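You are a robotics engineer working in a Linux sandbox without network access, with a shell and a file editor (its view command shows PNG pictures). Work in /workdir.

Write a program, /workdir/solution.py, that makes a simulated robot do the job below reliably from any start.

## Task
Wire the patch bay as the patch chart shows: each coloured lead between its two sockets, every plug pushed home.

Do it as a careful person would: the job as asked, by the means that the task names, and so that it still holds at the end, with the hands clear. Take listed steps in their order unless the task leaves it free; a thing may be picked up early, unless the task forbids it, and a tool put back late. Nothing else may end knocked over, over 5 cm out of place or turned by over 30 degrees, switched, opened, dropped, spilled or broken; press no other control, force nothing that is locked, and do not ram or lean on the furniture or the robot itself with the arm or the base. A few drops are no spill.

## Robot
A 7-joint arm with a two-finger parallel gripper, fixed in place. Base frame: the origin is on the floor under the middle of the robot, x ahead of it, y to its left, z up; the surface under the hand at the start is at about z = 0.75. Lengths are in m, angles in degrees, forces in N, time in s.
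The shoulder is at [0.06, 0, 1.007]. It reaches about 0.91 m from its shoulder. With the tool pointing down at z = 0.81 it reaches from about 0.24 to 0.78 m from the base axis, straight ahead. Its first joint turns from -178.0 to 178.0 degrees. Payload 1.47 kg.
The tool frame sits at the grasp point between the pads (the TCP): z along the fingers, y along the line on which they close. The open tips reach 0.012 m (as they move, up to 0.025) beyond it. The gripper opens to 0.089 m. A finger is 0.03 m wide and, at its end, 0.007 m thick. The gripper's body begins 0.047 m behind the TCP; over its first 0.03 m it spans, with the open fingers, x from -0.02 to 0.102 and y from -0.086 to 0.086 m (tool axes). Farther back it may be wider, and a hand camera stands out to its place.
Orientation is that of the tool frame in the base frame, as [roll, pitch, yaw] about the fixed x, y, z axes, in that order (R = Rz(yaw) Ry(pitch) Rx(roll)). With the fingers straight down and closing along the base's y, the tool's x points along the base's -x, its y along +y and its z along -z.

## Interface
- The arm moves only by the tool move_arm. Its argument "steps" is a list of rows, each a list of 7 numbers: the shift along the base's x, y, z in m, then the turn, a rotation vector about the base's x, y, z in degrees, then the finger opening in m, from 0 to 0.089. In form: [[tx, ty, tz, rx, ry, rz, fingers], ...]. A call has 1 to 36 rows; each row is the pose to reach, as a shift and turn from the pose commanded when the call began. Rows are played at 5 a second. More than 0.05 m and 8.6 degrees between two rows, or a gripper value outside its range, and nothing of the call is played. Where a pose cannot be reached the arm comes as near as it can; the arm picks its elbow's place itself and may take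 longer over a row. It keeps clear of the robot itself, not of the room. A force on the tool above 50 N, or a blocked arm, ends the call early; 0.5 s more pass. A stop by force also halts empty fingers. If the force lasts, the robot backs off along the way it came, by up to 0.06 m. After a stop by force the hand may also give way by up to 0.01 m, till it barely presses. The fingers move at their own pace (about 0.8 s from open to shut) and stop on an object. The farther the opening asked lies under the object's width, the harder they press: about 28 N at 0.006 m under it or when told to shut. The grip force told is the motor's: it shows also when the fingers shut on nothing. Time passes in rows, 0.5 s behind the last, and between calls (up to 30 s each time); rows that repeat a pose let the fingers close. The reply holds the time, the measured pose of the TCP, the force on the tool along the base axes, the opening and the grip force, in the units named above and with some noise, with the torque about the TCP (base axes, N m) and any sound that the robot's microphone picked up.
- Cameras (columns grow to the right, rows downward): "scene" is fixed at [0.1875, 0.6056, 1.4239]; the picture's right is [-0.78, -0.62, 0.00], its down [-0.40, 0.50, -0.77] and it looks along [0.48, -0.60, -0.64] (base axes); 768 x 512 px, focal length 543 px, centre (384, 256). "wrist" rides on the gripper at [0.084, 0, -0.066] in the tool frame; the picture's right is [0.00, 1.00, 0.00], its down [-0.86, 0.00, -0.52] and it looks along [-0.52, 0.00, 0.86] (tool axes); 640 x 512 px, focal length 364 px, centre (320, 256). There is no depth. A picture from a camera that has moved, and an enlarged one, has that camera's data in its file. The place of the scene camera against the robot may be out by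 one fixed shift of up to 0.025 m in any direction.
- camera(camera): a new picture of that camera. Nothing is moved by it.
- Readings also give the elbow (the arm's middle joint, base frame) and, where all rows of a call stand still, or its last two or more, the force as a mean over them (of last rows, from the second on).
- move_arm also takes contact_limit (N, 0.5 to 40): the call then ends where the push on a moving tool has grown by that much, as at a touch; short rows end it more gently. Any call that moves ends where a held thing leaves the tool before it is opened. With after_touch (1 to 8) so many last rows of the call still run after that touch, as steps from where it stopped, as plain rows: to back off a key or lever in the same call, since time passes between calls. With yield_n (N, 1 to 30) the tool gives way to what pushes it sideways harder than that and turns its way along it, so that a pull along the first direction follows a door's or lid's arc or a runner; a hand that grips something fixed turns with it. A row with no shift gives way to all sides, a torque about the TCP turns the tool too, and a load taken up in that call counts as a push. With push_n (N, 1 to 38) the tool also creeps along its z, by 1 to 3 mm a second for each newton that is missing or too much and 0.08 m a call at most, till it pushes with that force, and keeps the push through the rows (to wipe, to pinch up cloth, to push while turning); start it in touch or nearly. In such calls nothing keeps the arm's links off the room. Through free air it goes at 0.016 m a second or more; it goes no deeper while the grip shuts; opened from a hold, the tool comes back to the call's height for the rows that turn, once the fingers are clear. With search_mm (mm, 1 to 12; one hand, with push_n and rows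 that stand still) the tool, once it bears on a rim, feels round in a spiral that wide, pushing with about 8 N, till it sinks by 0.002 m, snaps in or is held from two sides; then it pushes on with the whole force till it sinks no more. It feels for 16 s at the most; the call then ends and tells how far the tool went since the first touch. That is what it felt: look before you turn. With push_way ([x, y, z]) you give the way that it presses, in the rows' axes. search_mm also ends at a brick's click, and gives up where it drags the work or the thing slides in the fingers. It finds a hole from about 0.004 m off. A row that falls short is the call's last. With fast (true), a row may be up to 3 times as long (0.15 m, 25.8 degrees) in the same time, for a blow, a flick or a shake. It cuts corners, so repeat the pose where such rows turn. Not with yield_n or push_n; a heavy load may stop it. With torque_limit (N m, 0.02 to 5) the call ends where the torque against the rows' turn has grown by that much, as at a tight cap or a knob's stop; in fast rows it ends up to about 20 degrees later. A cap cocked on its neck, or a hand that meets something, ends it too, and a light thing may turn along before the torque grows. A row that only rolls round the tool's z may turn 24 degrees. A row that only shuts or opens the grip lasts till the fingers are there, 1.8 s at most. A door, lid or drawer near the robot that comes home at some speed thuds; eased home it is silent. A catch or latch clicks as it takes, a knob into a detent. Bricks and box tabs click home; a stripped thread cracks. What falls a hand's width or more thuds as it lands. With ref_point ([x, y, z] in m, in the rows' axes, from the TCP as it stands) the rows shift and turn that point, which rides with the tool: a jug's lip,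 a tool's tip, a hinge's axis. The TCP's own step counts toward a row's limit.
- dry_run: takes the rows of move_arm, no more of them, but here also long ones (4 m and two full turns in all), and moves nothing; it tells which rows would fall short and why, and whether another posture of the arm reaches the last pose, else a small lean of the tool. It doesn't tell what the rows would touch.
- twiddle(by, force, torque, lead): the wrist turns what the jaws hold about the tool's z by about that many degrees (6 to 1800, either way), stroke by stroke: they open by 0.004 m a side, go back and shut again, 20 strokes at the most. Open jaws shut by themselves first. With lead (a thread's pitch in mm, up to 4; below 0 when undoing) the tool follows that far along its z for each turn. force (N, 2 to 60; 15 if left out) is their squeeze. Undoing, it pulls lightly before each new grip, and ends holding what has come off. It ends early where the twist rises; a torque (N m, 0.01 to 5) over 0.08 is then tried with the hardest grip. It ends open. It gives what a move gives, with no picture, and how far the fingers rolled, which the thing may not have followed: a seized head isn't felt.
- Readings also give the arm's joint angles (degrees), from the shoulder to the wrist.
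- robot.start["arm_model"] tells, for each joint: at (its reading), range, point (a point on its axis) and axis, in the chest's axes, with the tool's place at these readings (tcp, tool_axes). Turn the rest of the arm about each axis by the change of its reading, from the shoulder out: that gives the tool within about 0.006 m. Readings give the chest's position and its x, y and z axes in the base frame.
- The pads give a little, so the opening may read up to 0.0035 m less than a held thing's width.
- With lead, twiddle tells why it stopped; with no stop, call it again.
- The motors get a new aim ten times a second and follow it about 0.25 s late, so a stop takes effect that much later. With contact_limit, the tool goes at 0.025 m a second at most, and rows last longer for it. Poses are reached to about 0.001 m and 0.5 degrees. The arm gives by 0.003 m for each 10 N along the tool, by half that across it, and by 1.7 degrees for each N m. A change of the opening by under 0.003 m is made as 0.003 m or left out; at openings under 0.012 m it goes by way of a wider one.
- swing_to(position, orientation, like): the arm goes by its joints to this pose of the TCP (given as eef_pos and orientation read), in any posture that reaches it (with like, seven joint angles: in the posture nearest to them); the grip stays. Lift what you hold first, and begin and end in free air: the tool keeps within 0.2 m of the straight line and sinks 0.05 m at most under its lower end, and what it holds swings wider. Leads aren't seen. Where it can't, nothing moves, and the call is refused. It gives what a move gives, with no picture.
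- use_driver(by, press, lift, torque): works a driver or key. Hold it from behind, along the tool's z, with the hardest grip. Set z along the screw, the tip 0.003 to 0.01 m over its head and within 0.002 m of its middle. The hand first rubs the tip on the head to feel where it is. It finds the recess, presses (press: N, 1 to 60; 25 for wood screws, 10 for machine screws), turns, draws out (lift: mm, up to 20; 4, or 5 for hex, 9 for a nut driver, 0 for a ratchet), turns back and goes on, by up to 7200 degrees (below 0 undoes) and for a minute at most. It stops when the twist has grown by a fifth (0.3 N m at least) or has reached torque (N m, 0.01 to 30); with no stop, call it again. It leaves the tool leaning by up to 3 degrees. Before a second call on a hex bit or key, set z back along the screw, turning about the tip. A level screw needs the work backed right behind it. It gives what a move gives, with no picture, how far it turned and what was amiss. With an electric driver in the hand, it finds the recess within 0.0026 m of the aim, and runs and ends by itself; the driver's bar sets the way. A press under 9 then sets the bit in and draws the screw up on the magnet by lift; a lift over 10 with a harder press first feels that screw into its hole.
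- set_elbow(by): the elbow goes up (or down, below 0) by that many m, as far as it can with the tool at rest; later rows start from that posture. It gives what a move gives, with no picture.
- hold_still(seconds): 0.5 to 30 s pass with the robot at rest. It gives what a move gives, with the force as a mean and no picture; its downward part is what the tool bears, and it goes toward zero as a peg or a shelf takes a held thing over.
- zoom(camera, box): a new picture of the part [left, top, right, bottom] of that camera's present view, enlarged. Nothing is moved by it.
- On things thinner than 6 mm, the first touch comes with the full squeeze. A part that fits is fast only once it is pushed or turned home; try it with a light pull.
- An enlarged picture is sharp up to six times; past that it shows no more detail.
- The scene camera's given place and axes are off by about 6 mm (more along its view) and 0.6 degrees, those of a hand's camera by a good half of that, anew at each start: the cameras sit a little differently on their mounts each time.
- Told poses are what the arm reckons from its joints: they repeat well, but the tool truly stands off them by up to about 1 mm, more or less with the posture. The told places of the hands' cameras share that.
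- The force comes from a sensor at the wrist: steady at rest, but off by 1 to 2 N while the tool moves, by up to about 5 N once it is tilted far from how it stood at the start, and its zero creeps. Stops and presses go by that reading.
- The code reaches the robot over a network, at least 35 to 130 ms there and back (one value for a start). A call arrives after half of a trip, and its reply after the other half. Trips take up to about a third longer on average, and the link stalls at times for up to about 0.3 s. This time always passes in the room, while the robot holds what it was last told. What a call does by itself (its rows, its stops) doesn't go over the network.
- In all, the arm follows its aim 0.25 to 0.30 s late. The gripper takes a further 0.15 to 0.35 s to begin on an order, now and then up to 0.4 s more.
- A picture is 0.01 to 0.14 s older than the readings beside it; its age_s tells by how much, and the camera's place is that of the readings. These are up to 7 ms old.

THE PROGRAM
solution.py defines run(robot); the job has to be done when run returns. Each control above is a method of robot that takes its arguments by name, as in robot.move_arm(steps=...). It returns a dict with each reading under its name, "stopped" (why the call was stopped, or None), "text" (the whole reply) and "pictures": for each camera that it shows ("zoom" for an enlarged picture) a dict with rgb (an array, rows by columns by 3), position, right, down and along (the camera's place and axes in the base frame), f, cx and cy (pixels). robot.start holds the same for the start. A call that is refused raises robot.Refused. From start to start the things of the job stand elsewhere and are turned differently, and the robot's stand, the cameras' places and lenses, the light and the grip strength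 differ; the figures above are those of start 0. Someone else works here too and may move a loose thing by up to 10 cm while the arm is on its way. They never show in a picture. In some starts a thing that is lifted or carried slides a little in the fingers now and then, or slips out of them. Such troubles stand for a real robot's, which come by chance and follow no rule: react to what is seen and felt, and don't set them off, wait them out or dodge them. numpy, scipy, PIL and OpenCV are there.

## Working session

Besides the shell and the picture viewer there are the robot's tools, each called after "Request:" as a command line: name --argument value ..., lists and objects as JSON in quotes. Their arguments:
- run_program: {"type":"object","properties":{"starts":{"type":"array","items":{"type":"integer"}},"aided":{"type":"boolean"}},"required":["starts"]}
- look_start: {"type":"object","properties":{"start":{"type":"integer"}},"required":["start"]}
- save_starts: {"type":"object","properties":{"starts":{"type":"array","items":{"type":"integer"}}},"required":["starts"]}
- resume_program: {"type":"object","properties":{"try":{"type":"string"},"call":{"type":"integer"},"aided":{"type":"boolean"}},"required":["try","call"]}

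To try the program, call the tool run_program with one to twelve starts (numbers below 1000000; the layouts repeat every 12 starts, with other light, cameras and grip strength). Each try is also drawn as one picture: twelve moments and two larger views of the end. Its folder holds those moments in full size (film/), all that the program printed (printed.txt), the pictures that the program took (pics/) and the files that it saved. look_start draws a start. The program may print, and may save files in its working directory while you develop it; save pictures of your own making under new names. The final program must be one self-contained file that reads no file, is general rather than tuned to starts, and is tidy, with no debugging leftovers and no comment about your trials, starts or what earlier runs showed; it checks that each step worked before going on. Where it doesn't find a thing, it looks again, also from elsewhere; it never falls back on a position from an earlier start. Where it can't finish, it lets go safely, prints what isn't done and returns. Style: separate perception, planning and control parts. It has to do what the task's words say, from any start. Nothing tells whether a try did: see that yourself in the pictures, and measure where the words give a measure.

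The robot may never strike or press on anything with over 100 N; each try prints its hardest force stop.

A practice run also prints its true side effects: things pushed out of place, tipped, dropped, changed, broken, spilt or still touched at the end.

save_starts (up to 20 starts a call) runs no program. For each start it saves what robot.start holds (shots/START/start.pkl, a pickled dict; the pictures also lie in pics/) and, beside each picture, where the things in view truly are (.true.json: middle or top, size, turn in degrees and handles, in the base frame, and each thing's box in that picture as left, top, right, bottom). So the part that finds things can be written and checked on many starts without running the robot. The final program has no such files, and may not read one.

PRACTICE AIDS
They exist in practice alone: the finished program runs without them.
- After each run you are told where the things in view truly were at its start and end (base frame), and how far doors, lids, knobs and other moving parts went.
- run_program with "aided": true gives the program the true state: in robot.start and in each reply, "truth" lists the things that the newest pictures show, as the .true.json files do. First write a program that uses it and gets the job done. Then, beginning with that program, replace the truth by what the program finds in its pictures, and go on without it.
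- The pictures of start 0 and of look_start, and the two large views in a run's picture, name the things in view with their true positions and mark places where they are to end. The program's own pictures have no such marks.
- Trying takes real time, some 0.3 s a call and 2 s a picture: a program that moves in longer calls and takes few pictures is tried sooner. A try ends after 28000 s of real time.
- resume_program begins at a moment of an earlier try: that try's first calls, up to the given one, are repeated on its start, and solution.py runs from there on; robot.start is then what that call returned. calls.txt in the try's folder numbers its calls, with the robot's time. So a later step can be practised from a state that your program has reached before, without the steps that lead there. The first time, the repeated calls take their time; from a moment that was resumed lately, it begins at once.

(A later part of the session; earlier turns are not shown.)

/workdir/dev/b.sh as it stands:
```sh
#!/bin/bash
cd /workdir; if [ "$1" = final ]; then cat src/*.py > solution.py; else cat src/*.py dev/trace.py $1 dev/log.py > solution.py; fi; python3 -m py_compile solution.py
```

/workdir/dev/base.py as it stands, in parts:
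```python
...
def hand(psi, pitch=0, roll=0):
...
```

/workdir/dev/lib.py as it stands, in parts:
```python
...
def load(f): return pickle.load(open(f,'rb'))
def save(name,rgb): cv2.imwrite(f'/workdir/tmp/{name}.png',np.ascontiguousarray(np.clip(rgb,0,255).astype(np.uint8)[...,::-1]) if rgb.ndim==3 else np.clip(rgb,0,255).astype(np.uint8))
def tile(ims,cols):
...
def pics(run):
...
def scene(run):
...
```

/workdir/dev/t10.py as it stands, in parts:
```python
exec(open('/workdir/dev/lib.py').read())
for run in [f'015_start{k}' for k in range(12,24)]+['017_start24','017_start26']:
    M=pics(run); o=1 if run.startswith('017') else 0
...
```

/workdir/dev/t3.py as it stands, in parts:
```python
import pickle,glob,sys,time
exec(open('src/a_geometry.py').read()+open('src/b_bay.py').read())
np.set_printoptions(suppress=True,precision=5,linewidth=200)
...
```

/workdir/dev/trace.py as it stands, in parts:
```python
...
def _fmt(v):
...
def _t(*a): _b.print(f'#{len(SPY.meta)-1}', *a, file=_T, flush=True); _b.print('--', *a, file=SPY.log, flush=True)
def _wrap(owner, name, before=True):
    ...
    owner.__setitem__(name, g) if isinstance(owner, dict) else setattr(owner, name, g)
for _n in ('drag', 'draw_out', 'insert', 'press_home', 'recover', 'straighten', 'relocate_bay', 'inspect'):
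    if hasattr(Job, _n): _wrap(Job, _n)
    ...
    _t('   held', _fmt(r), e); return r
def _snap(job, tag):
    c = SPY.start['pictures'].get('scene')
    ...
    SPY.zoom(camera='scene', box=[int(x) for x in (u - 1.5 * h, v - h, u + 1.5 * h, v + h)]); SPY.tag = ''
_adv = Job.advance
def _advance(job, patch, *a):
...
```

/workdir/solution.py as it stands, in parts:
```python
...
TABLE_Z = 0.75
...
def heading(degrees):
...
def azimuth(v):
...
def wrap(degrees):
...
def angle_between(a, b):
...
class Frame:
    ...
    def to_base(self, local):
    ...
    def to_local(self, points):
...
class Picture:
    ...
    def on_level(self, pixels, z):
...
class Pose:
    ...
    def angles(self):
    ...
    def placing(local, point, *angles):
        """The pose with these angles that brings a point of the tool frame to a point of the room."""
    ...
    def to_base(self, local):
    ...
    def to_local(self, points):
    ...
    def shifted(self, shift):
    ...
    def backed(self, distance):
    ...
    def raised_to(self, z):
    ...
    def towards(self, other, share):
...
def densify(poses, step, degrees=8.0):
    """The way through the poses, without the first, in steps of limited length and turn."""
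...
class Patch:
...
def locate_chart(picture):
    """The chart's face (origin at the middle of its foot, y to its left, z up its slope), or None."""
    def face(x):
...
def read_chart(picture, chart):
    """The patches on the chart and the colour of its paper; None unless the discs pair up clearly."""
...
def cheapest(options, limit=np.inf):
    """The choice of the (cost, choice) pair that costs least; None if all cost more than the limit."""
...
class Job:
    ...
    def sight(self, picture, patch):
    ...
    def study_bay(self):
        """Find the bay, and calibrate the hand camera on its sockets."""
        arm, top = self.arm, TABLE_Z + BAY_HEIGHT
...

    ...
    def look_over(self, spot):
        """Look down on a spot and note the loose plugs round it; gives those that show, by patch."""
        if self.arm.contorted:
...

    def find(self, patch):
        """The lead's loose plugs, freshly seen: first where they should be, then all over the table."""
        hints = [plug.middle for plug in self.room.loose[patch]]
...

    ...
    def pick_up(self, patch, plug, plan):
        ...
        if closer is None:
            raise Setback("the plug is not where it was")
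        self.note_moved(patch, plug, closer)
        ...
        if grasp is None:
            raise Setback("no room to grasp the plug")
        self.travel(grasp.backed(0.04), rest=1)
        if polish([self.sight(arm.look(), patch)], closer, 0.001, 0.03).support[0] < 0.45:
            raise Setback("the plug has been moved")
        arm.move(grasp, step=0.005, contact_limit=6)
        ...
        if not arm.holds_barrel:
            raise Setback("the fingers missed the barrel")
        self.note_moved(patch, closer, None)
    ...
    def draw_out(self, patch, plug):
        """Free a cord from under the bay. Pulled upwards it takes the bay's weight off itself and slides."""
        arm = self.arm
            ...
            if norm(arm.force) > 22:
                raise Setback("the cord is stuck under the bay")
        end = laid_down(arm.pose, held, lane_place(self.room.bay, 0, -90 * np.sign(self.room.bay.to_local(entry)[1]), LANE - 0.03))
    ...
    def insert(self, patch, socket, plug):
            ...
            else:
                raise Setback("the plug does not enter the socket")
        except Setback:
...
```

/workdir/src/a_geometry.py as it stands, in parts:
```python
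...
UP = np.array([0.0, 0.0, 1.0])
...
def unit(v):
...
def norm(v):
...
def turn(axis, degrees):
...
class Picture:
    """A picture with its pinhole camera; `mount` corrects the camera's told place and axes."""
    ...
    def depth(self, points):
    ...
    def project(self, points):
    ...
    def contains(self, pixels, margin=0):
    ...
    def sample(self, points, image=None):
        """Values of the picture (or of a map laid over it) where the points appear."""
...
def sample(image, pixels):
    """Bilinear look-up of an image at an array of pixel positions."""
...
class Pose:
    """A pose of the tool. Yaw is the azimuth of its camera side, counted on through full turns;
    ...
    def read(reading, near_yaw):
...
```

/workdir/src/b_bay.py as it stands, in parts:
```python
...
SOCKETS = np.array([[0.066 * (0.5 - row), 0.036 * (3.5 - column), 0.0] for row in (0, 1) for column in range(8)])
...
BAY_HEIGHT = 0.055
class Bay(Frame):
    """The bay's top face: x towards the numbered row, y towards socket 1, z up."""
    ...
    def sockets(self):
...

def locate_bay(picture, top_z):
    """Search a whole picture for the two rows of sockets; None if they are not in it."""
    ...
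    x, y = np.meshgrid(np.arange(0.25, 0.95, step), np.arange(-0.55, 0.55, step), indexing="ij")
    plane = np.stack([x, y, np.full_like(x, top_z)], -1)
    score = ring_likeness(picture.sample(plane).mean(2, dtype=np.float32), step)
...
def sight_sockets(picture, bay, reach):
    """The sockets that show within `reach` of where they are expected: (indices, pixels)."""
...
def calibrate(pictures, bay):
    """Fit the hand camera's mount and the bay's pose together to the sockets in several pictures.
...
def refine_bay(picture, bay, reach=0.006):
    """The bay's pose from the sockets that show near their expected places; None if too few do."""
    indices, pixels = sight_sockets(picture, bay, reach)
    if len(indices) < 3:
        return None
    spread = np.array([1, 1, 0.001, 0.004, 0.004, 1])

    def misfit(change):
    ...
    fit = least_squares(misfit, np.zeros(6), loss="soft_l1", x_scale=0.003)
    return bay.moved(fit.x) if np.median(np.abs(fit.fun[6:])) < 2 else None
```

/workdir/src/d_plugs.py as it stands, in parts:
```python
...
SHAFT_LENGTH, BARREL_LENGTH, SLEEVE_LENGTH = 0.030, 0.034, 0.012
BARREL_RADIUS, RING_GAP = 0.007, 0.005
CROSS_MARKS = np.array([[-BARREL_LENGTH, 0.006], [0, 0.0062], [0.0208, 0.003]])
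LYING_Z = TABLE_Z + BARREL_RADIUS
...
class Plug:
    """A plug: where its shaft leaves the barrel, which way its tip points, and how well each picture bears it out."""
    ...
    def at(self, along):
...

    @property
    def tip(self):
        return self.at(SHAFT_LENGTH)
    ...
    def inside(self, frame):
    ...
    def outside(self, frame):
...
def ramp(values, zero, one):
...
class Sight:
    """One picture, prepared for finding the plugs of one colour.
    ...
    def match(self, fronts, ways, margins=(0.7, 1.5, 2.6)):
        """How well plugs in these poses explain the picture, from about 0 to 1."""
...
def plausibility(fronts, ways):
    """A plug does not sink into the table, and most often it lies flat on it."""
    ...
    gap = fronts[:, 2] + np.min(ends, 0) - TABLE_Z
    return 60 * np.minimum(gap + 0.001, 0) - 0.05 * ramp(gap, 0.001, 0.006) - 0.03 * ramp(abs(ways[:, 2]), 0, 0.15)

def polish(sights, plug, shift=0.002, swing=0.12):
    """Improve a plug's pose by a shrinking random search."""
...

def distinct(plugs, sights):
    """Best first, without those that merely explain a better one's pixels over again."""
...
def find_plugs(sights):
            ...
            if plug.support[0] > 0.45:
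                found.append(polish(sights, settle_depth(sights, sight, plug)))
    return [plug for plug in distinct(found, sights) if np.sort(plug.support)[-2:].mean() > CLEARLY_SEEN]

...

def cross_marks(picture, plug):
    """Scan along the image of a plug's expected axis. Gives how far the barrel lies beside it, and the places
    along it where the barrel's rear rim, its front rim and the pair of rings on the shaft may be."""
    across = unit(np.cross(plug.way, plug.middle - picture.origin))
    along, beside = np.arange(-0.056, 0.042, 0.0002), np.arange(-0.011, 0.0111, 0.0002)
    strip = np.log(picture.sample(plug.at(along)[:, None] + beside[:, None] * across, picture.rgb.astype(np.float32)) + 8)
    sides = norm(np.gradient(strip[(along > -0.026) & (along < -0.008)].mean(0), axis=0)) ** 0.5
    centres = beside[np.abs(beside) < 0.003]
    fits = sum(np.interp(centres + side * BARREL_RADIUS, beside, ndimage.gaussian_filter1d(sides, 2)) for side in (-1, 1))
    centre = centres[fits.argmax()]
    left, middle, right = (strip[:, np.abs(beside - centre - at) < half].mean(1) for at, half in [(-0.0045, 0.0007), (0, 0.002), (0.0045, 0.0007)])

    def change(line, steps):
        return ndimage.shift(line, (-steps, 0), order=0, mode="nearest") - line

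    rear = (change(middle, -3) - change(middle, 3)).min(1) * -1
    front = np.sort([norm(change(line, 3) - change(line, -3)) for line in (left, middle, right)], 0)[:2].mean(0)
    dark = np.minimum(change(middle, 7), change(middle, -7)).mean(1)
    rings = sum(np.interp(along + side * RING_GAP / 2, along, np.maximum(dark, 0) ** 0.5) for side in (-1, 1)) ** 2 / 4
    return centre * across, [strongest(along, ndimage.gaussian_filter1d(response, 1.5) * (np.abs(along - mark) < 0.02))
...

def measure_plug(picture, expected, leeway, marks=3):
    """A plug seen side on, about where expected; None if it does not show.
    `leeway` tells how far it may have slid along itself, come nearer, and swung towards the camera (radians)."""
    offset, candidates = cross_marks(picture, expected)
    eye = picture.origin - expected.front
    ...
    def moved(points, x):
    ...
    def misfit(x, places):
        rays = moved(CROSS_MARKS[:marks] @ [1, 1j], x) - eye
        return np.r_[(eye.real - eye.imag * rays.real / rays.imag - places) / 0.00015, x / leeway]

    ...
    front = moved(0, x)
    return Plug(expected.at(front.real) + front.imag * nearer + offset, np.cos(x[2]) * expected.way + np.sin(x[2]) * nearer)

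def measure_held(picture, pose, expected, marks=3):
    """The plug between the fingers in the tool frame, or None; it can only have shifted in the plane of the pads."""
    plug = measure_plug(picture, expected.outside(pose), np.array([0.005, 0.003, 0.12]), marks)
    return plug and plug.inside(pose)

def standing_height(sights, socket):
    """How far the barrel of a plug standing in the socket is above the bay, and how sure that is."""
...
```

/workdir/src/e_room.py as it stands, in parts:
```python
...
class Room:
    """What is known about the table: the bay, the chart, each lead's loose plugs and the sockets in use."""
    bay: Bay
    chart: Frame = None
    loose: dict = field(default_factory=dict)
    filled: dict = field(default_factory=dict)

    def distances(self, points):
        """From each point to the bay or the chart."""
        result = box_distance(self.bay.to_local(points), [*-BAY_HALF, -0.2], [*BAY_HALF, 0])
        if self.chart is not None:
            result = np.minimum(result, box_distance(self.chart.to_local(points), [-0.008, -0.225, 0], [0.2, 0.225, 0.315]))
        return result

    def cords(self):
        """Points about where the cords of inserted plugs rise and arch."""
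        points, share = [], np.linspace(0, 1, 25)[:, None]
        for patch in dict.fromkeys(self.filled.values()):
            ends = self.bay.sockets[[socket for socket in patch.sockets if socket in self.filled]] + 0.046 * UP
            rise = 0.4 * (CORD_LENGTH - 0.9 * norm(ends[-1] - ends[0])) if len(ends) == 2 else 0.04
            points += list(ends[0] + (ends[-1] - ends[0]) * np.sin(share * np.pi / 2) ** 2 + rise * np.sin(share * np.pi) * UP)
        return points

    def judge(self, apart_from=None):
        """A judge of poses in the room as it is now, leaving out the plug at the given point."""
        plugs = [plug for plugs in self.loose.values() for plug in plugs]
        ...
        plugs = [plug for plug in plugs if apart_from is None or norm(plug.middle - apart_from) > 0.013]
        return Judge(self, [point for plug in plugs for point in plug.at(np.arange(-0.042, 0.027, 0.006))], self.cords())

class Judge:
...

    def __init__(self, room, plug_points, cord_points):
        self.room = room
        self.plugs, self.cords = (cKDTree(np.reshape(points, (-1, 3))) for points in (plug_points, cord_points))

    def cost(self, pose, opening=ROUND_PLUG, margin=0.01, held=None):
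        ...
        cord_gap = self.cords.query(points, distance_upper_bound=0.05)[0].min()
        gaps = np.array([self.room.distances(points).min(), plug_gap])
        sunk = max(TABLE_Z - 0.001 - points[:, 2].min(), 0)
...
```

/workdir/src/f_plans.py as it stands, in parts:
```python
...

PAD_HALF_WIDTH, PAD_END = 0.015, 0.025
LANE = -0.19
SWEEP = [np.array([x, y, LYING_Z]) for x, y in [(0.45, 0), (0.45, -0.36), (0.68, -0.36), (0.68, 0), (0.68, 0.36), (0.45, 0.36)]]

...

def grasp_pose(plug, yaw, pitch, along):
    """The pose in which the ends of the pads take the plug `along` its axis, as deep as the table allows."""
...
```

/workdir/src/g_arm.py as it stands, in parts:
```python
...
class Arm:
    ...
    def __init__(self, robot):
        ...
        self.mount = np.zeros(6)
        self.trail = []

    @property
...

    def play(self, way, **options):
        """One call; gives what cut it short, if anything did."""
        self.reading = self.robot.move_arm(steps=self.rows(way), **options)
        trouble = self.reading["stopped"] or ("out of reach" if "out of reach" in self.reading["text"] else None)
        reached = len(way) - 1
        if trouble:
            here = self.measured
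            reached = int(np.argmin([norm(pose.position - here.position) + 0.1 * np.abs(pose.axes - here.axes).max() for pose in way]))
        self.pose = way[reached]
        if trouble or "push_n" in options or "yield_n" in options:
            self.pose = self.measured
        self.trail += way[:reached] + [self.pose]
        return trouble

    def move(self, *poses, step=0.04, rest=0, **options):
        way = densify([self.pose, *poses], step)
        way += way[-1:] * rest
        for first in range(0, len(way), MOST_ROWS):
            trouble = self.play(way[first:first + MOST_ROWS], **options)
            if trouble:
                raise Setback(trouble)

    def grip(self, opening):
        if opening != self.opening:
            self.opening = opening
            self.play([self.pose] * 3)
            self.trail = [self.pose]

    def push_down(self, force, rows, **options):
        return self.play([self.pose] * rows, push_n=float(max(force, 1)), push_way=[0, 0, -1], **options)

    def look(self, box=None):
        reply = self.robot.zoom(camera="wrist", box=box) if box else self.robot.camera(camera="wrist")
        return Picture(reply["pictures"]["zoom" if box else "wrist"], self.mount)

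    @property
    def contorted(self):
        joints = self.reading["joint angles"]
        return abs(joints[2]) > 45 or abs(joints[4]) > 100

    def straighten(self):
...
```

View /workdir/tmp/v.png

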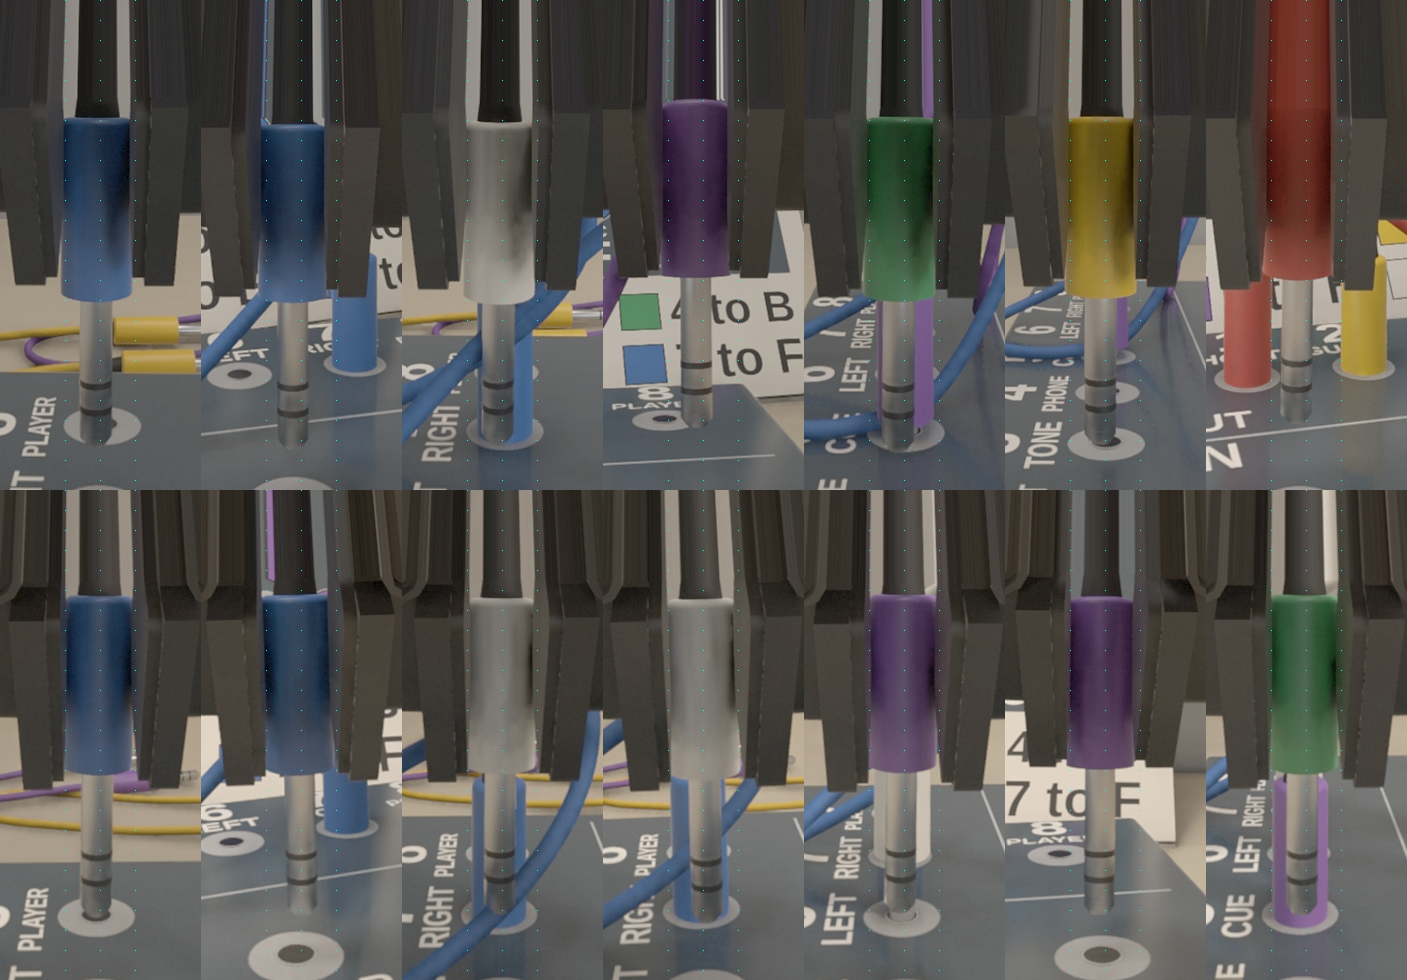

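```bash
cd /workdir && python3 - <<'E'
s=open('src/d_plugs.py').read()
a=s.index('def cross_marks'); b=s.index('def measure_plug')
s=s[:a]+'''def cross_marks(picture, plug):
    """Where along the image of a plug's expected axis its rear rim, its front rim and its pair of rings may be."""
    across = unit(np.cross(plug.way, plug.middle - picture.origin))
    along, beside = np.arange(-0.056, 0.042, 0.0002), np.arange(-0.006, 0.0061, 0.0003)
    strip = np.log(picture.sample(plug.at(along)[:, None] + beside[:, None] * across, picture.rgb.astype(np.float32)) + 8)
    left, middle, right = (strip[:, np.abs(beside - at) < half].mean(1) for at, half in [(-0.0048, 0.0007), (0, 0.002), (0.0048, 0.0007)])

    def change(line, steps):
        return ndimage.shift(line, (-steps, 0), order=0, mode="nearest") - line

    rear = (change(middle, -3) - change(middle, 3)).max(1)
    front = np.sort([norm(change(line, 3) - change(line, -3)) for line in (left, middle, right)], 0)[:2].mean(0)
    dark = np.minimum(change(middle, 7), change(middle, -7)).mean(1)
    rings = sum(np.interp(along + side * RING_GAP / 2, along, np.maximum(dark, 0) ** 0.5) for side in (-1, 1)) ** 2 / 4
    return [strongest(along, ndimage.gaussian_filter1d(response, 1.5) * (np.abs(along - mark) < 0.02))
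            for response, mark in zip((rear, front, rings), CROSS_MARKS[:, 0])]


'''+s[b:]
s=s.replace("offset, candidates = cross_marks","candidates = cross_marks").replace(" * nearer + offset,"," * nearer,")
open('src/d_plugs.py','w').write(s)
E
cat > dev/t11.py <<'E'
exec(open('/workdir/dev/lib.py').read())
for k,v in load('tmp/cal15.pkl').items() if isinstance(load('tmp/cal15.pkl'),dict) else []: print(k,(v[0]*1000).round(1))
for ring,rr in [(0.0208,0.006),(0.0205,0.006),(0.0205,0.004),(0.0202,0.006)]:
  CROSS_MARKS[2,0]=ring; CROSS_MARKS[0,1]=rr
  for run in sys.argv[1:]:
    M=pics(run); last=-9; E=[]
    homes=[np.array(t['centre']) for m in M for t in m['truth'] or [] if t['name'].endswith('plug') and abs(t['centre'][2]-0.813)<0.0006]
    for i,m in enumerate(M):
        if m['tag']!='held': continue
        pose=Pose.read(m,0); P=Picture(m,m['mount'])
        if i-last>3: ex=Plug(*m['expected'])
        last=i
        h=measure_held(P,pose,ex); bay=refine_bay(Picture(M[i-1],m['mount']),Bay(*m['bay']))
        if h is None or bay is None: continue
        w=h.outside(pose); S=bay.sockets[norm(bay.sockets-w.tip).argmin()]
        hs=[x for x in homes if norm(x[:2]-S[:2])<0.008]; se=(S+0.008*UP-np.mean(hs,0))@turn(UP,pose.yaw)*1000 if hs else np.full(3,np.nan)
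        for t in m['truth'] or []:
            if t['name'].endswith('plug') and norm(t['centre']-w.at(-0.008))<0.015:
                v=(w.at(-0.008)-t['centre'])@turn(UP,pose.yaw)*1000;E.append([*v,*se,np.degrees(np.arctan2(h.way[0],h.way[2])-np.arctan2(ex.way[0],ex.way[2]))])
    print(ring,rr,run,np.nanmedian(E,0).round(1),np.nanstd(E,0).round(1))
E
python3 dev/t11.py 017_start24 017_start26
```

```text
12 [ 0.3 -2.6 -3.8  0.6  4.2  2.7]
13 [-2.6 -1.4 -0.7  0.4  1.5  0.4]
14 [ -1.3  -0.5   5.1   3.8   5.4 -16.4]
15 [-1.1  2.3 -4.7 -4.7 -0.8 -1.8]
16 [-1.5  0.8 -4.2 -5.   2.2 -7.1]
17 [ 1.3 -3.2 -1.6  3.3  5.3 -5.2]
18 [-1.7  0.2  6.3  3.   2.4  1. ]
19 [ 2.1 -1.4  1.4  4.1  0.1  3.1]
20 [ 1.5  1.7  4.4 -6.7  2.3  8.4]
21 [ -1.1  -0.2 -10.9  -6.8  -3.7  -1.2]
22 [-0.7 -1.1 -1.8  4.  -3.4 -1.3]
23 [-1.5  2.6 -3.1 -0.8  7.7  2.4]
0.0208 0.006 017_start24 [-2.2 -0.1  0.1  1.9 -0.8  1.1 -0.1] [1.3 0.4 0.4 1.1 0.6 0.3 2. ]
0.0208 0.006 017_start26 [-5.7  0.2 -1.8 -1.5 -0.2 -0.8 -0.7] [3.2 0.4 1.1 0.4 0.7 0.1 2.3]
0.0205 0.006 017_start24 [-2.3 -0.1 -0.1  1.9 -0.8  1.1  1.3] [1.3 0.4 0.4 1.1 0.6 0.3 2.1]
0.0205 0.006 017_start26 [-6.   0.2 -2.  -1.5 -0.2 -0.8  0.7] [3.1 0.4 1.  0.4 0.7 0.1 2.4]
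0.0205 0.004 017_start24 [-2.3 -0.1 -0.1  1.9 -0.8  1.1  1.4] [1.2 0.4 0.5 1.1 0.6 0.3 2. ]
0.0205 0.004 017_start26 [-6.4  0.3 -2.1 -1.5 -0.2 -0.8  1. ] [3.  0.4 1.  0.4 0.7 0.1 2.3]
0.0202 0.006 017_start24 [-2.4 -0.1 -0.2  1.9 -0.8  1.1  2.8] [1.3 0.4 0.5 1.1 0.6 0.3 2.1]
0.0202 0.006 017_start26 [-6.2  0.3 -2.2 -1.5 -0.2 -0.8  2.1] [3.1 0.4 1.  0.4 0.7 0.1 2.4]
```

```bash
cd /workdir && sed -i 's/rear = (change(middle, -3) - change(middle, 3)).max(1)/rear = (change(middle, 3) - change(middle, -3)).max(1)/' src/d_plugs.py && sed -i '2d; s/\[(0.0208,0.006),(0.0205,0.006),(0.0205,0.004),(0.0202,0.006)\]/[(0.0208,0.006),(0.0202,0.006),(0.0202,0.007),(0.0200,0.007)]/' dev/t11.py && python3 dev/t11.py 017_start24 017_start26
```

```text
0.0208 0.006 017_start24 [ 2.6  0.   1.6  2.2 -0.6  1.1 -2.4] [1.5 0.4 0.3 0.8 0.4 0.4 2. ]
0.0208 0.006 017_start26 [-0.3  0.3 -0.  -1.5 -0.2 -0.8 -3.2] [1.8 0.4 0.6 0.4 0.7 0.1 1.8]
0.0202 0.006 017_start24 [ 2.4  0.   1.3  2.2 -0.6  1.1  0.2] [1.3 0.4 0.3 0.8 0.4 0.4 2. ]
0.0202 0.006 017_start26 [-1.   0.3 -0.4 -1.5 -0.2 -0.8 -0.6] [1.7 0.4 0.6 0.4 0.7 0.1 1.9]
0.0202 0.007 017_start24 [ 2.3  0.   1.3  2.2 -0.6  1.1  0.1] [1.5 0.4 0.3 0.8 0.4 0.4 2.1]
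0.0202 0.007 017_start26 [-0.8  0.3 -0.3 -1.5 -0.2 -0.8 -0.7] [1.8 0.4 0.7 0.4 0.7 0.1 1.9]
0.02 0.007 017_start24 [ 2.2  0.   1.2  2.2 -0.6  1.1  1.1] [1.4 0.4 0.3 0.8 0.4 0.4 2.1]
0.02 0.007 017_start26 [-1.   0.3 -0.4 -1.5 -0.2 -0.8  0.2] [1.8 0.4 0.7 0.4 0.7 0.1 1.9]
```

```bash
cd /workdir && python3 - <<'E'
s=open('src/d_plugs.py').read()
a=s.index('    strip = np.log(picture.sample'); b=s.index('    rear = (change')
s=s[:a]+'''    strip = picture.sample(plug.at(along)[:, None] + beside[:, None] * across, picture.rgb.astype(np.float32)) + 8
    left, middle, right = (strip[:, np.abs(beside - at) < half].mean(1) for at, half in [(-0.0048, 0.0007), (0, 0.002), (0.0048, 0.0007)])

    def change(line, steps):
        return (ndimage.shift(line, (-steps, 0), order=0, mode="nearest") - line) / ndimage.gaussian_filter1d(line, 20, axis=0)

'''+s[b:]
s=s.replace("change(middle, 3) - change(middle, -3)","change(middle, 2) - change(middle, -2)").replace("change(line, 3) - change(line, -3)","change(line, 2) - change(line, -2)")
s=s.replace("[[-BARREL_LENGTH, 0.006], [0, 0.0062], [0.0208, 0.003]]","[[-BARREL_LENGTH, 0.007], [0, 0.0062], [0.0202, 0.003]]")
s=s.replace("- places) / 0.00015, x / leeway]","- places) / 0.00015, np.arcsinh(x / leeway)]").replace("np.array([0.005, 0.003, 0.12])","np.array([0.003, 0.002, 0.025])")
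open('src/d_plugs.py','w').write(s)
E
sed -i 's/\[(0.0208,0.006),(0.0202,0.006),(0.0202,0.007),(0.0200,0.007)\]/[(0.0208,0.007),(0.0205,0.007),(0.0202,0.007)]/' dev/t11.py && python3 dev/t11.py 017_start24 017_start26
```

```text
0.0208 0.007 017_start24 [ 2.5  0.   1.5  2.2 -0.6  1.1 -2.1] [1.7 0.4 0.4 0.8 0.4 0.4 2. ]
0.0208 0.007 017_start26 [-0.5  0.3 -0.  -1.5 -0.2 -0.8 -3. ] [0.9 0.4 0.5 0.4 0.7 0.1 0.7]
0.0205 0.007 017_start24 [ 2.1  0.1  1.4  2.2 -0.6  1.1 -0.9] [1.4 0.4 0.3 0.8 0.4 0.4 1.7]
0.0205 0.007 017_start26 [-0.9  0.3 -0.2 -1.5 -0.2 -0.8 -1.8] [0.8 0.4 0.5 0.4 0.7 0.1 0.7]
0.0202 0.007 017_start24 [ 2.2  0.1  1.2  2.2 -0.6  1.1 -0. ] [1.2 0.4 0.3 0.8 0.4 0.4 1.5]
0.0202 0.007 017_start26 [-1.   0.3 -0.4 -1.5 -0.2 -0.8 -0.7] [0.7 0.4 0.4 0.4 0.7 0.1 0.5]
```

```bash
cd /workdir && cat > dev/t13.py <<'E'
exec(open('/workdir/dev/lib.py').read())
ims=[]
x,y=np.meshgrid(np.arange(1.2,0.0,-0.005),np.arange(1.0,-1.0,-0.005),indexing='ij'); pl=np.stack([x,y,0*x+0.75],-1)
for k in range(12,24):
    P=Picture(scene(f'015_start{k}')); im=P.sample(pl)*(P.contains(P.project(pl))&(P.depth(pl)>0))[...,None]
    M=pics(f'015_start{k}'); best=np.full(x.shape,9.)
    for m in M[7:13]:
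        Q=Picture(m); px=Q.project(pl); d=norm(px-[320,200])/400; ok=Q.contains(px)&(px[...,1]<310)&(d<best)&(Q.depth(pl)>0); im[ok]=Q.sample(pl)[ok]; best[ok]=d[ok]
    im[::40,::4]=(0,255,255); im[::4,::40]=(0,255,255); cv2.putText(im,str(k-12),(4,16),0,0.6,(255,255,0),2); ims.append(im)
save('v',tile(ims,4))
E
python3 dev/t13.py
```

```text
(no output)
```

View /workdir/tmp/v.png

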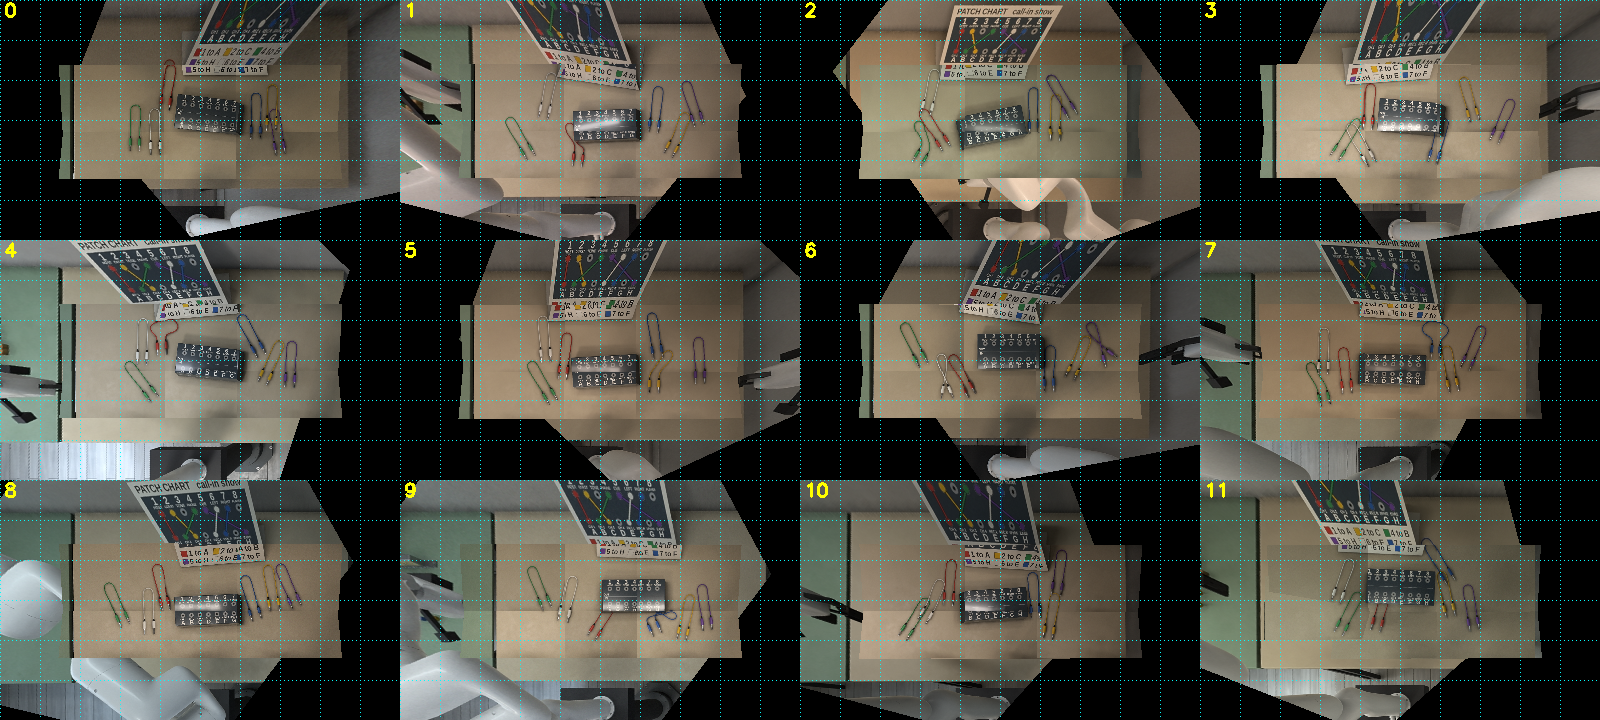

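```bash
cd /workdir && mkdir -p old && cp -r src old/src1 && python3 - <<'E'
s=open('src/f_plans.py').read()
a=s.index('def grasp_pose')
s=s[:a]+'''def resting(room, pose):
    """The pose, raised if need be so that the pads stay off the table and the bay."""
    corners = pose.to_base(PAD_CORNERS)
    return pose.shifted(max(room.floor(corners.mean(0)) + 0.0007 - corners[:, 2].min(), 0) * UP)


def grasp_pose(room, plug, yaw, pitch, along):
    """The pose in which the ends of the pads take the plug `along` its axis, as deep as what it lies on allows."""
    way = plug.way @ Pose(plug.front, yaw, pitch).axes
    under = np.cross(way, [0, 1, 0]) * np.sign(way[0])
    corner = PAD_CORNERS[(PAD_CORNERS @ under).argmax()]
    for depth in np.arange(0.009, 0.004, -0.0005):
        line = corner - depth * under + np.linspace(-0.04, 0.04, 161)[:, None] * way
        covered = line[np.all(np.abs(line[:, ::2]) <= PAD_CORNERS[1, ::2], axis=1)]
        pose = Pose.placing(covered.mean(0), plug.at(along), yaw, pitch)
        if pose.to_base(PAD_CORNERS)[:, 2].min() > room.floor(plug.middle) + 0.0005:
            break
    return pose


def grasp_cost(judge, pose):
    return max(judge.cost(pose.backed(distance), margin=0.006) for distance in (0, 0.015, 0.04, 0.08))


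def plan_inserting_grasp(room, plug, most_slant):
    """A grasp from behind with the camera over the tip, so that the plug can be turned tip down and aimed."""
    judge, options = room.judge(plug.middle), []
    yaw = within_wrist_range(azimuth(plug.way), plug.front)
    for slant in range(35, most_slant + 1, 5):
        pose = grasp_pose(room, plug, yaw, 90 - slant - plug.droop, -0.022)
        options.append((grasp_cost(judge, pose) + (slant - 35) / 60, pose))
    return cheapest(options, 1.0)


def plan_lifting_grasp(room, plug, best_pitch=10):
    """A grasp from above, for moving a lead."""
    judge, options = room.judge(plug.middle), []
    for side, pitch, along in itertools.product((180, 0), range(-30, 51, 10), (-0.017, -0.007, -0.027)):
        yaw = within_wrist_range(azimuth(plug.way) + side, plug.front)
        pose = grasp_pose(room, plug, yaw, pitch, along)
        awkward = abs(yaw - azimuth(plug.front)) / 400 + abs(pitch - best_pitch) / 200 + 15 * abs(along + 0.017)
        options.append((grasp_cost(judge, pose) + awkward, pose))
    return cheapest(options, 4.0)


def easiest_first(room, plugs):
    """Those of the plugs that can be lifted, the one with most room round it first."""
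    grasps = [(plug, plan_lifting_grasp(room, plug)) for plug in plugs]
    costs = [(room.judge(plug.middle).cost(grasp, margin=0.03), plug) for plug, grasp in grasps if grasp]
    return [plug for _, plug in sorted(costs, key=lambda option: option[0])]


def work_order(patches):
    """From the far end of the numbered row towards socket 1, so that the hand can always lean over empty sockets."""
    return sorted(patches, key=lambda patch: -(patch.sockets[0] % 8))


def lying(x, y, facing):
    return Plug(np.array([x, y, LYING_Z]) + heading(facing) * BARREL_LENGTH / 2, heading(facing))


def lane_place(bay, out, across, facing):
    """A plug lying in front of the bay."""
    x, y, _ = bay.to_base([out, across, 0])
    return lying(max(x, 0.32), y, bay.yaw + facing)


def in_lane(bay, plug):
    out, across, _ = bay.to_local(plug.middle)
    return -0.33 < out < -BAY_HALF[0] and abs(across) < BAY_HALF[1] + 0.02


def least_crowded(room, patch, lines):
    """Of the lines for a lead, as (held plug, trailing plug), one of the first that keeps away from other leads."""
    others = np.array([plug.middle for other, plugs in room.loose.items() if other is not patch for plug in plugs]).reshape(-1, 1, 3)
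    options = []
    for k, (held, trailing) in enumerate(lines):
        gaps = norm(others - np.linspace(held.middle, trailing.middle, 13)).min(0, initial=1)
        options.append((ramp(gaps, 0.09, 0) ** 2 @ np.r_[4, [1] * 11, 2] + 0.3 * k / len(lines), (held, trailing)))
    return cheapest(options)


def plan_lane(room, patch):
    """Where to stretch a lead out in front of the bay, so that its second plug stays on the table when the first is put in."""
    across = SOCKETS[patch.sockets[0], 1]
    shifts = sorted(itertools.product((0, -0.04, -0.08, -0.12), (0, -0.04, -0.08, -0.12), (0, 0.04, -0.04, -0.08)), key=norm)
    return least_crowded(room, patch, [(lane_place(room.bay, LANE + near, across - 0.14 + along, -90),
                                        lane_place(room.bay, LANE - 0.04 + far, across + 0.23 + along, 90)) for near, far, along in shifts])


def plan_parking(room, patch):
    """Where to put a lead out of the way."""
    return least_crowded(room, patch, [(lying(x + 0.1, side * 0.5, side * 60), lying(x, side * 0.3, -side * 90))
                                       for x in (0.3, 0.36, 0.42) for side in (-1, 1)])


def ready_plug(room, socket, plugs):
    """The plug to put into the socket if the lead lies right for that, else None."""
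    if len(plugs) < 2:
        return None
    first, second = sorted(plugs, key=lambda plug: room.bay.to_local(plug.middle)[1])
    out, across, _ = room.bay.to_local(second.middle) - SOCKETS[socket]
    laid_out = out < -0.17 and 0 < across < -1.4 * out and room.bay.to_local(first.middle)[0] < -0.1
    return first if laid_out and abs(wrap(azimuth(first.way) + 80)) < 70 and plan_inserting_grasp(room, first, 45) else None


def tethered_places(bay, socket):
    """Places in front of the bay for the loose plug of a lead whose other plug is in the socket."""
    return [lane_place(bay, *(SOCKETS[socket] + distance * heading(facing))[:2], facing - 20)
            for facing, distance in itertools.product((150, 140, 160, 130, 170), (0.26, 0.23))]


def laid_down(room, held, place):
    """The pose that lays a held plug flat at a place."""
    slope = np.degrees(np.arctan(held.way[2] / held.way[0]))
    yaw = within_wrist_range(azimuth(place.way) + (180 if held.way[0] < 0 else 0), place.front)
    return resting(room, Pose.placing(held.middle, place.middle + 0.003 * UP, yaw, np.clip(slope, -35, 55)))


def plan_putting_down(room, now, held, places):
    """The way that takes a held plug out in front of the bay, and along it to the best of the places."""
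    plug = held.outside(now)
    judge = room.judge()
    ends = [laid_down(room, held, place) for place in places]
    end = cheapest([(judge.cost(pose, margin=0.03, held=held) + 0.02 * k, pose) for k, pose in enumerate(ends)])
    out, across, _ = room.bay.to_local(plug.middle)
    corner = lane_place(room.bay, min(out, LANE + 0.03), across, 0).middle
    options = []
    for height in (0.025, 0.05, 0.08, 0.12, 0.16):
        lifted = now.shifted(max(LYING_Z + height - plug.middle[2], 0.015) * UP)
        turned = now.towards(end, min(norm(corner - plug.middle) / 0.6, 0.3))
        way = [lifted, Pose.placing(held.middle, corner + height * UP, *turned.angles), end.shifted(height * UP)]
        options.append((judge.way_cost(way, held=held) + 4 * height, way + [end.shifted(0.012 * UP)]))
    return cheapest(options), end


def hanging(room, held, point, yaw, pitch):
    """The pose within reach, and clear of the bay, in which the held lead hangs free nearest to a point."""
    spots = np.array(list(itertools.product(np.arange(0.3, 0.63, 0.02), np.arange(-0.46, 0.47, 0.02), [TABLE_Z])))
    spots = spots[room.distances(spots) > 0.07]
    poses = [Pose.placing(held.at(-0.06), spot + HANG_HEIGHT * UP, yaw, pitch) for spot in spots]
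    return cheapest([(norm(spot - point) + 30 * overreach(pose), pose) for spot, pose in zip(spots, poses)])


def plan_hoisting(room, grasp, held, other_end):
    """The way that lifts a lead off the table, so that it sweeps nothing along when it is carried."""
    pitch = np.clip(grasp.pitch, 0, 30)
    return [grasp.shifted(0.08 * UP), hanging(room, held, (grasp.position + other_end) / 2, grasp.yaw, pitch)]


def plan_laying(room, now, held, line):
    """The way that carries a hanging lead round the bay, sets its lower plug down and lays it along the line."""
    end = laid_down(room, held, line[0])
    top = hanging(room, held, line[1].middle, end.yaw, min(end.pitch, 20))
    _, across, _ = room.bay.to_local(now.position)
    corner = hanging(room, held, room.bay.to_base([LANE, across, 0]), *now.towards(top, 0.3).angles[:2])
    low = end.shifted(0.012 * UP)
    drop = (top.position - low.position)[2]
    arc = [top.towards(low, share).shifted(drop * ((1 - share ** 1.4) ** (1 / 1.4) - 1 + share) * UP) for share in np.linspace(0, 1, 11)]
    return [corner] + arc, end


def cord_entry(bay, plug, margin=-0.01):
    """Where the plug's cord meets the bay if it goes straight on; None if it passes by more than the margin."""
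    line = plug.at(-np.arange(0.04, 0.17, 0.002))
    gaps = box_distance(bay.to_local(line)[:, :2], -BAY_HALF, BAY_HALF)
    return line[np.maximum(gaps, 0).argmin()] if gaps.min() < margin and line[:, 2].max() < TABLE_Z + 0.04 else None


def plan_drawing_out(grasp, held, entry):
    """The swing that stands a trapped cord up at the bay's edge, and the direction in which to pull it then."""
    middle = grasp.to_base(held.middle)
    axis = unit(np.cross(middle - entry, UP))
    swing = [Pose.placing(held.middle, entry + 0.98 * turn(axis, angle) @ (middle - entry), grasp.yaw,
                          grasp.pitch + angle * np.sign(held.way[0])) for angle in (15, 30, 45, 60, 72)]
    return swing, unit(0.2 * unit(middle - entry) + UP)


def aimed(held, point, yaw):
    """The pose that has the held plug upright with its tip at the point."""
    return Pose.placing(held.tip, point, yaw, -np.degrees(np.arctan2(held.way[0], held.way[2])))


def usual_lean(bay, socket):
    return bay.yaw + (90 if socket < 8 else 165)


def plan_lean(room, socket, held):
    """The yaw towards which the hand can lean while it inserts the held plug."""
    judge, options = room.judge(), []
    for turned in range(-40, 31, 5):
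        pose = aimed(held, room.bay.sockets[socket] - 0.02 * UP, usual_lean(room.bay, socket) + turned)
        options.append((judge.cost(pose, JUST_OPEN) + judge.cost(pose.backed(0.05), JUST_OPEN) + abs(turned) / 100, pose.yaw))
    return cheapest(options)


def plan_carry(room, patch, socket, grasp, held, yaw):
    """The way from a grasp to just above the socket.

    A first plug goes round those already in. A second one comes from high up, so that the slack cord stands in an arch."""
    bay = room.bay
    start, goal = bay.to_local(grasp.to_base(held.tip)), SOCKETS[socket]
    if socket == patch.sockets[0]:
        entry = max([goal[1]] + [SOCKETS[other, 1] for other in room.filled if other >= 8]) + 0.06
        spots = [(min(start[0], -0.15), start[1], 0.03), (-0.14, entry, 0.03), (-0.01, entry, 0.03), goal + [0, 0.03, 0.015]]
    else:
        anchor = SOCKETS[patch.sockets[0]]
        outward, span = unit((start - anchor) * [1, 1, 0]), norm(goal - anchor)
        spots = [anchor + 0.23 * outward + 0.04 * UP, anchor + 0.17 * unit(outward + unit(goal - anchor)) + 0.11 * UP,
                 goal + (0.19 - 0.6 * span) * UP]
    return [grasp.shifted(0.03 * UP - 0.01 * heading(grasp.yaw))] + [aimed(held, bay.to_base(spot), yaw) for spot in spots + [goal + 0.014 * UP]]


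def plan_pressing_grasp(room, hole, height, yaw):
    """A grasp on a standing plug whose axis runs through the tool's centre, so that pushing does not tilt it."""
    judge, options = room.judge(Plug(hole, -UP).middle), []
    for turned, pitch in itertools.product((0, -15, 15, -30, 30, -60, 60, 90), (-35, -25, -15)):
        home = Pose(hole + 0.035 * UP, yaw + turned, pitch)
        if home.yaw < 200:
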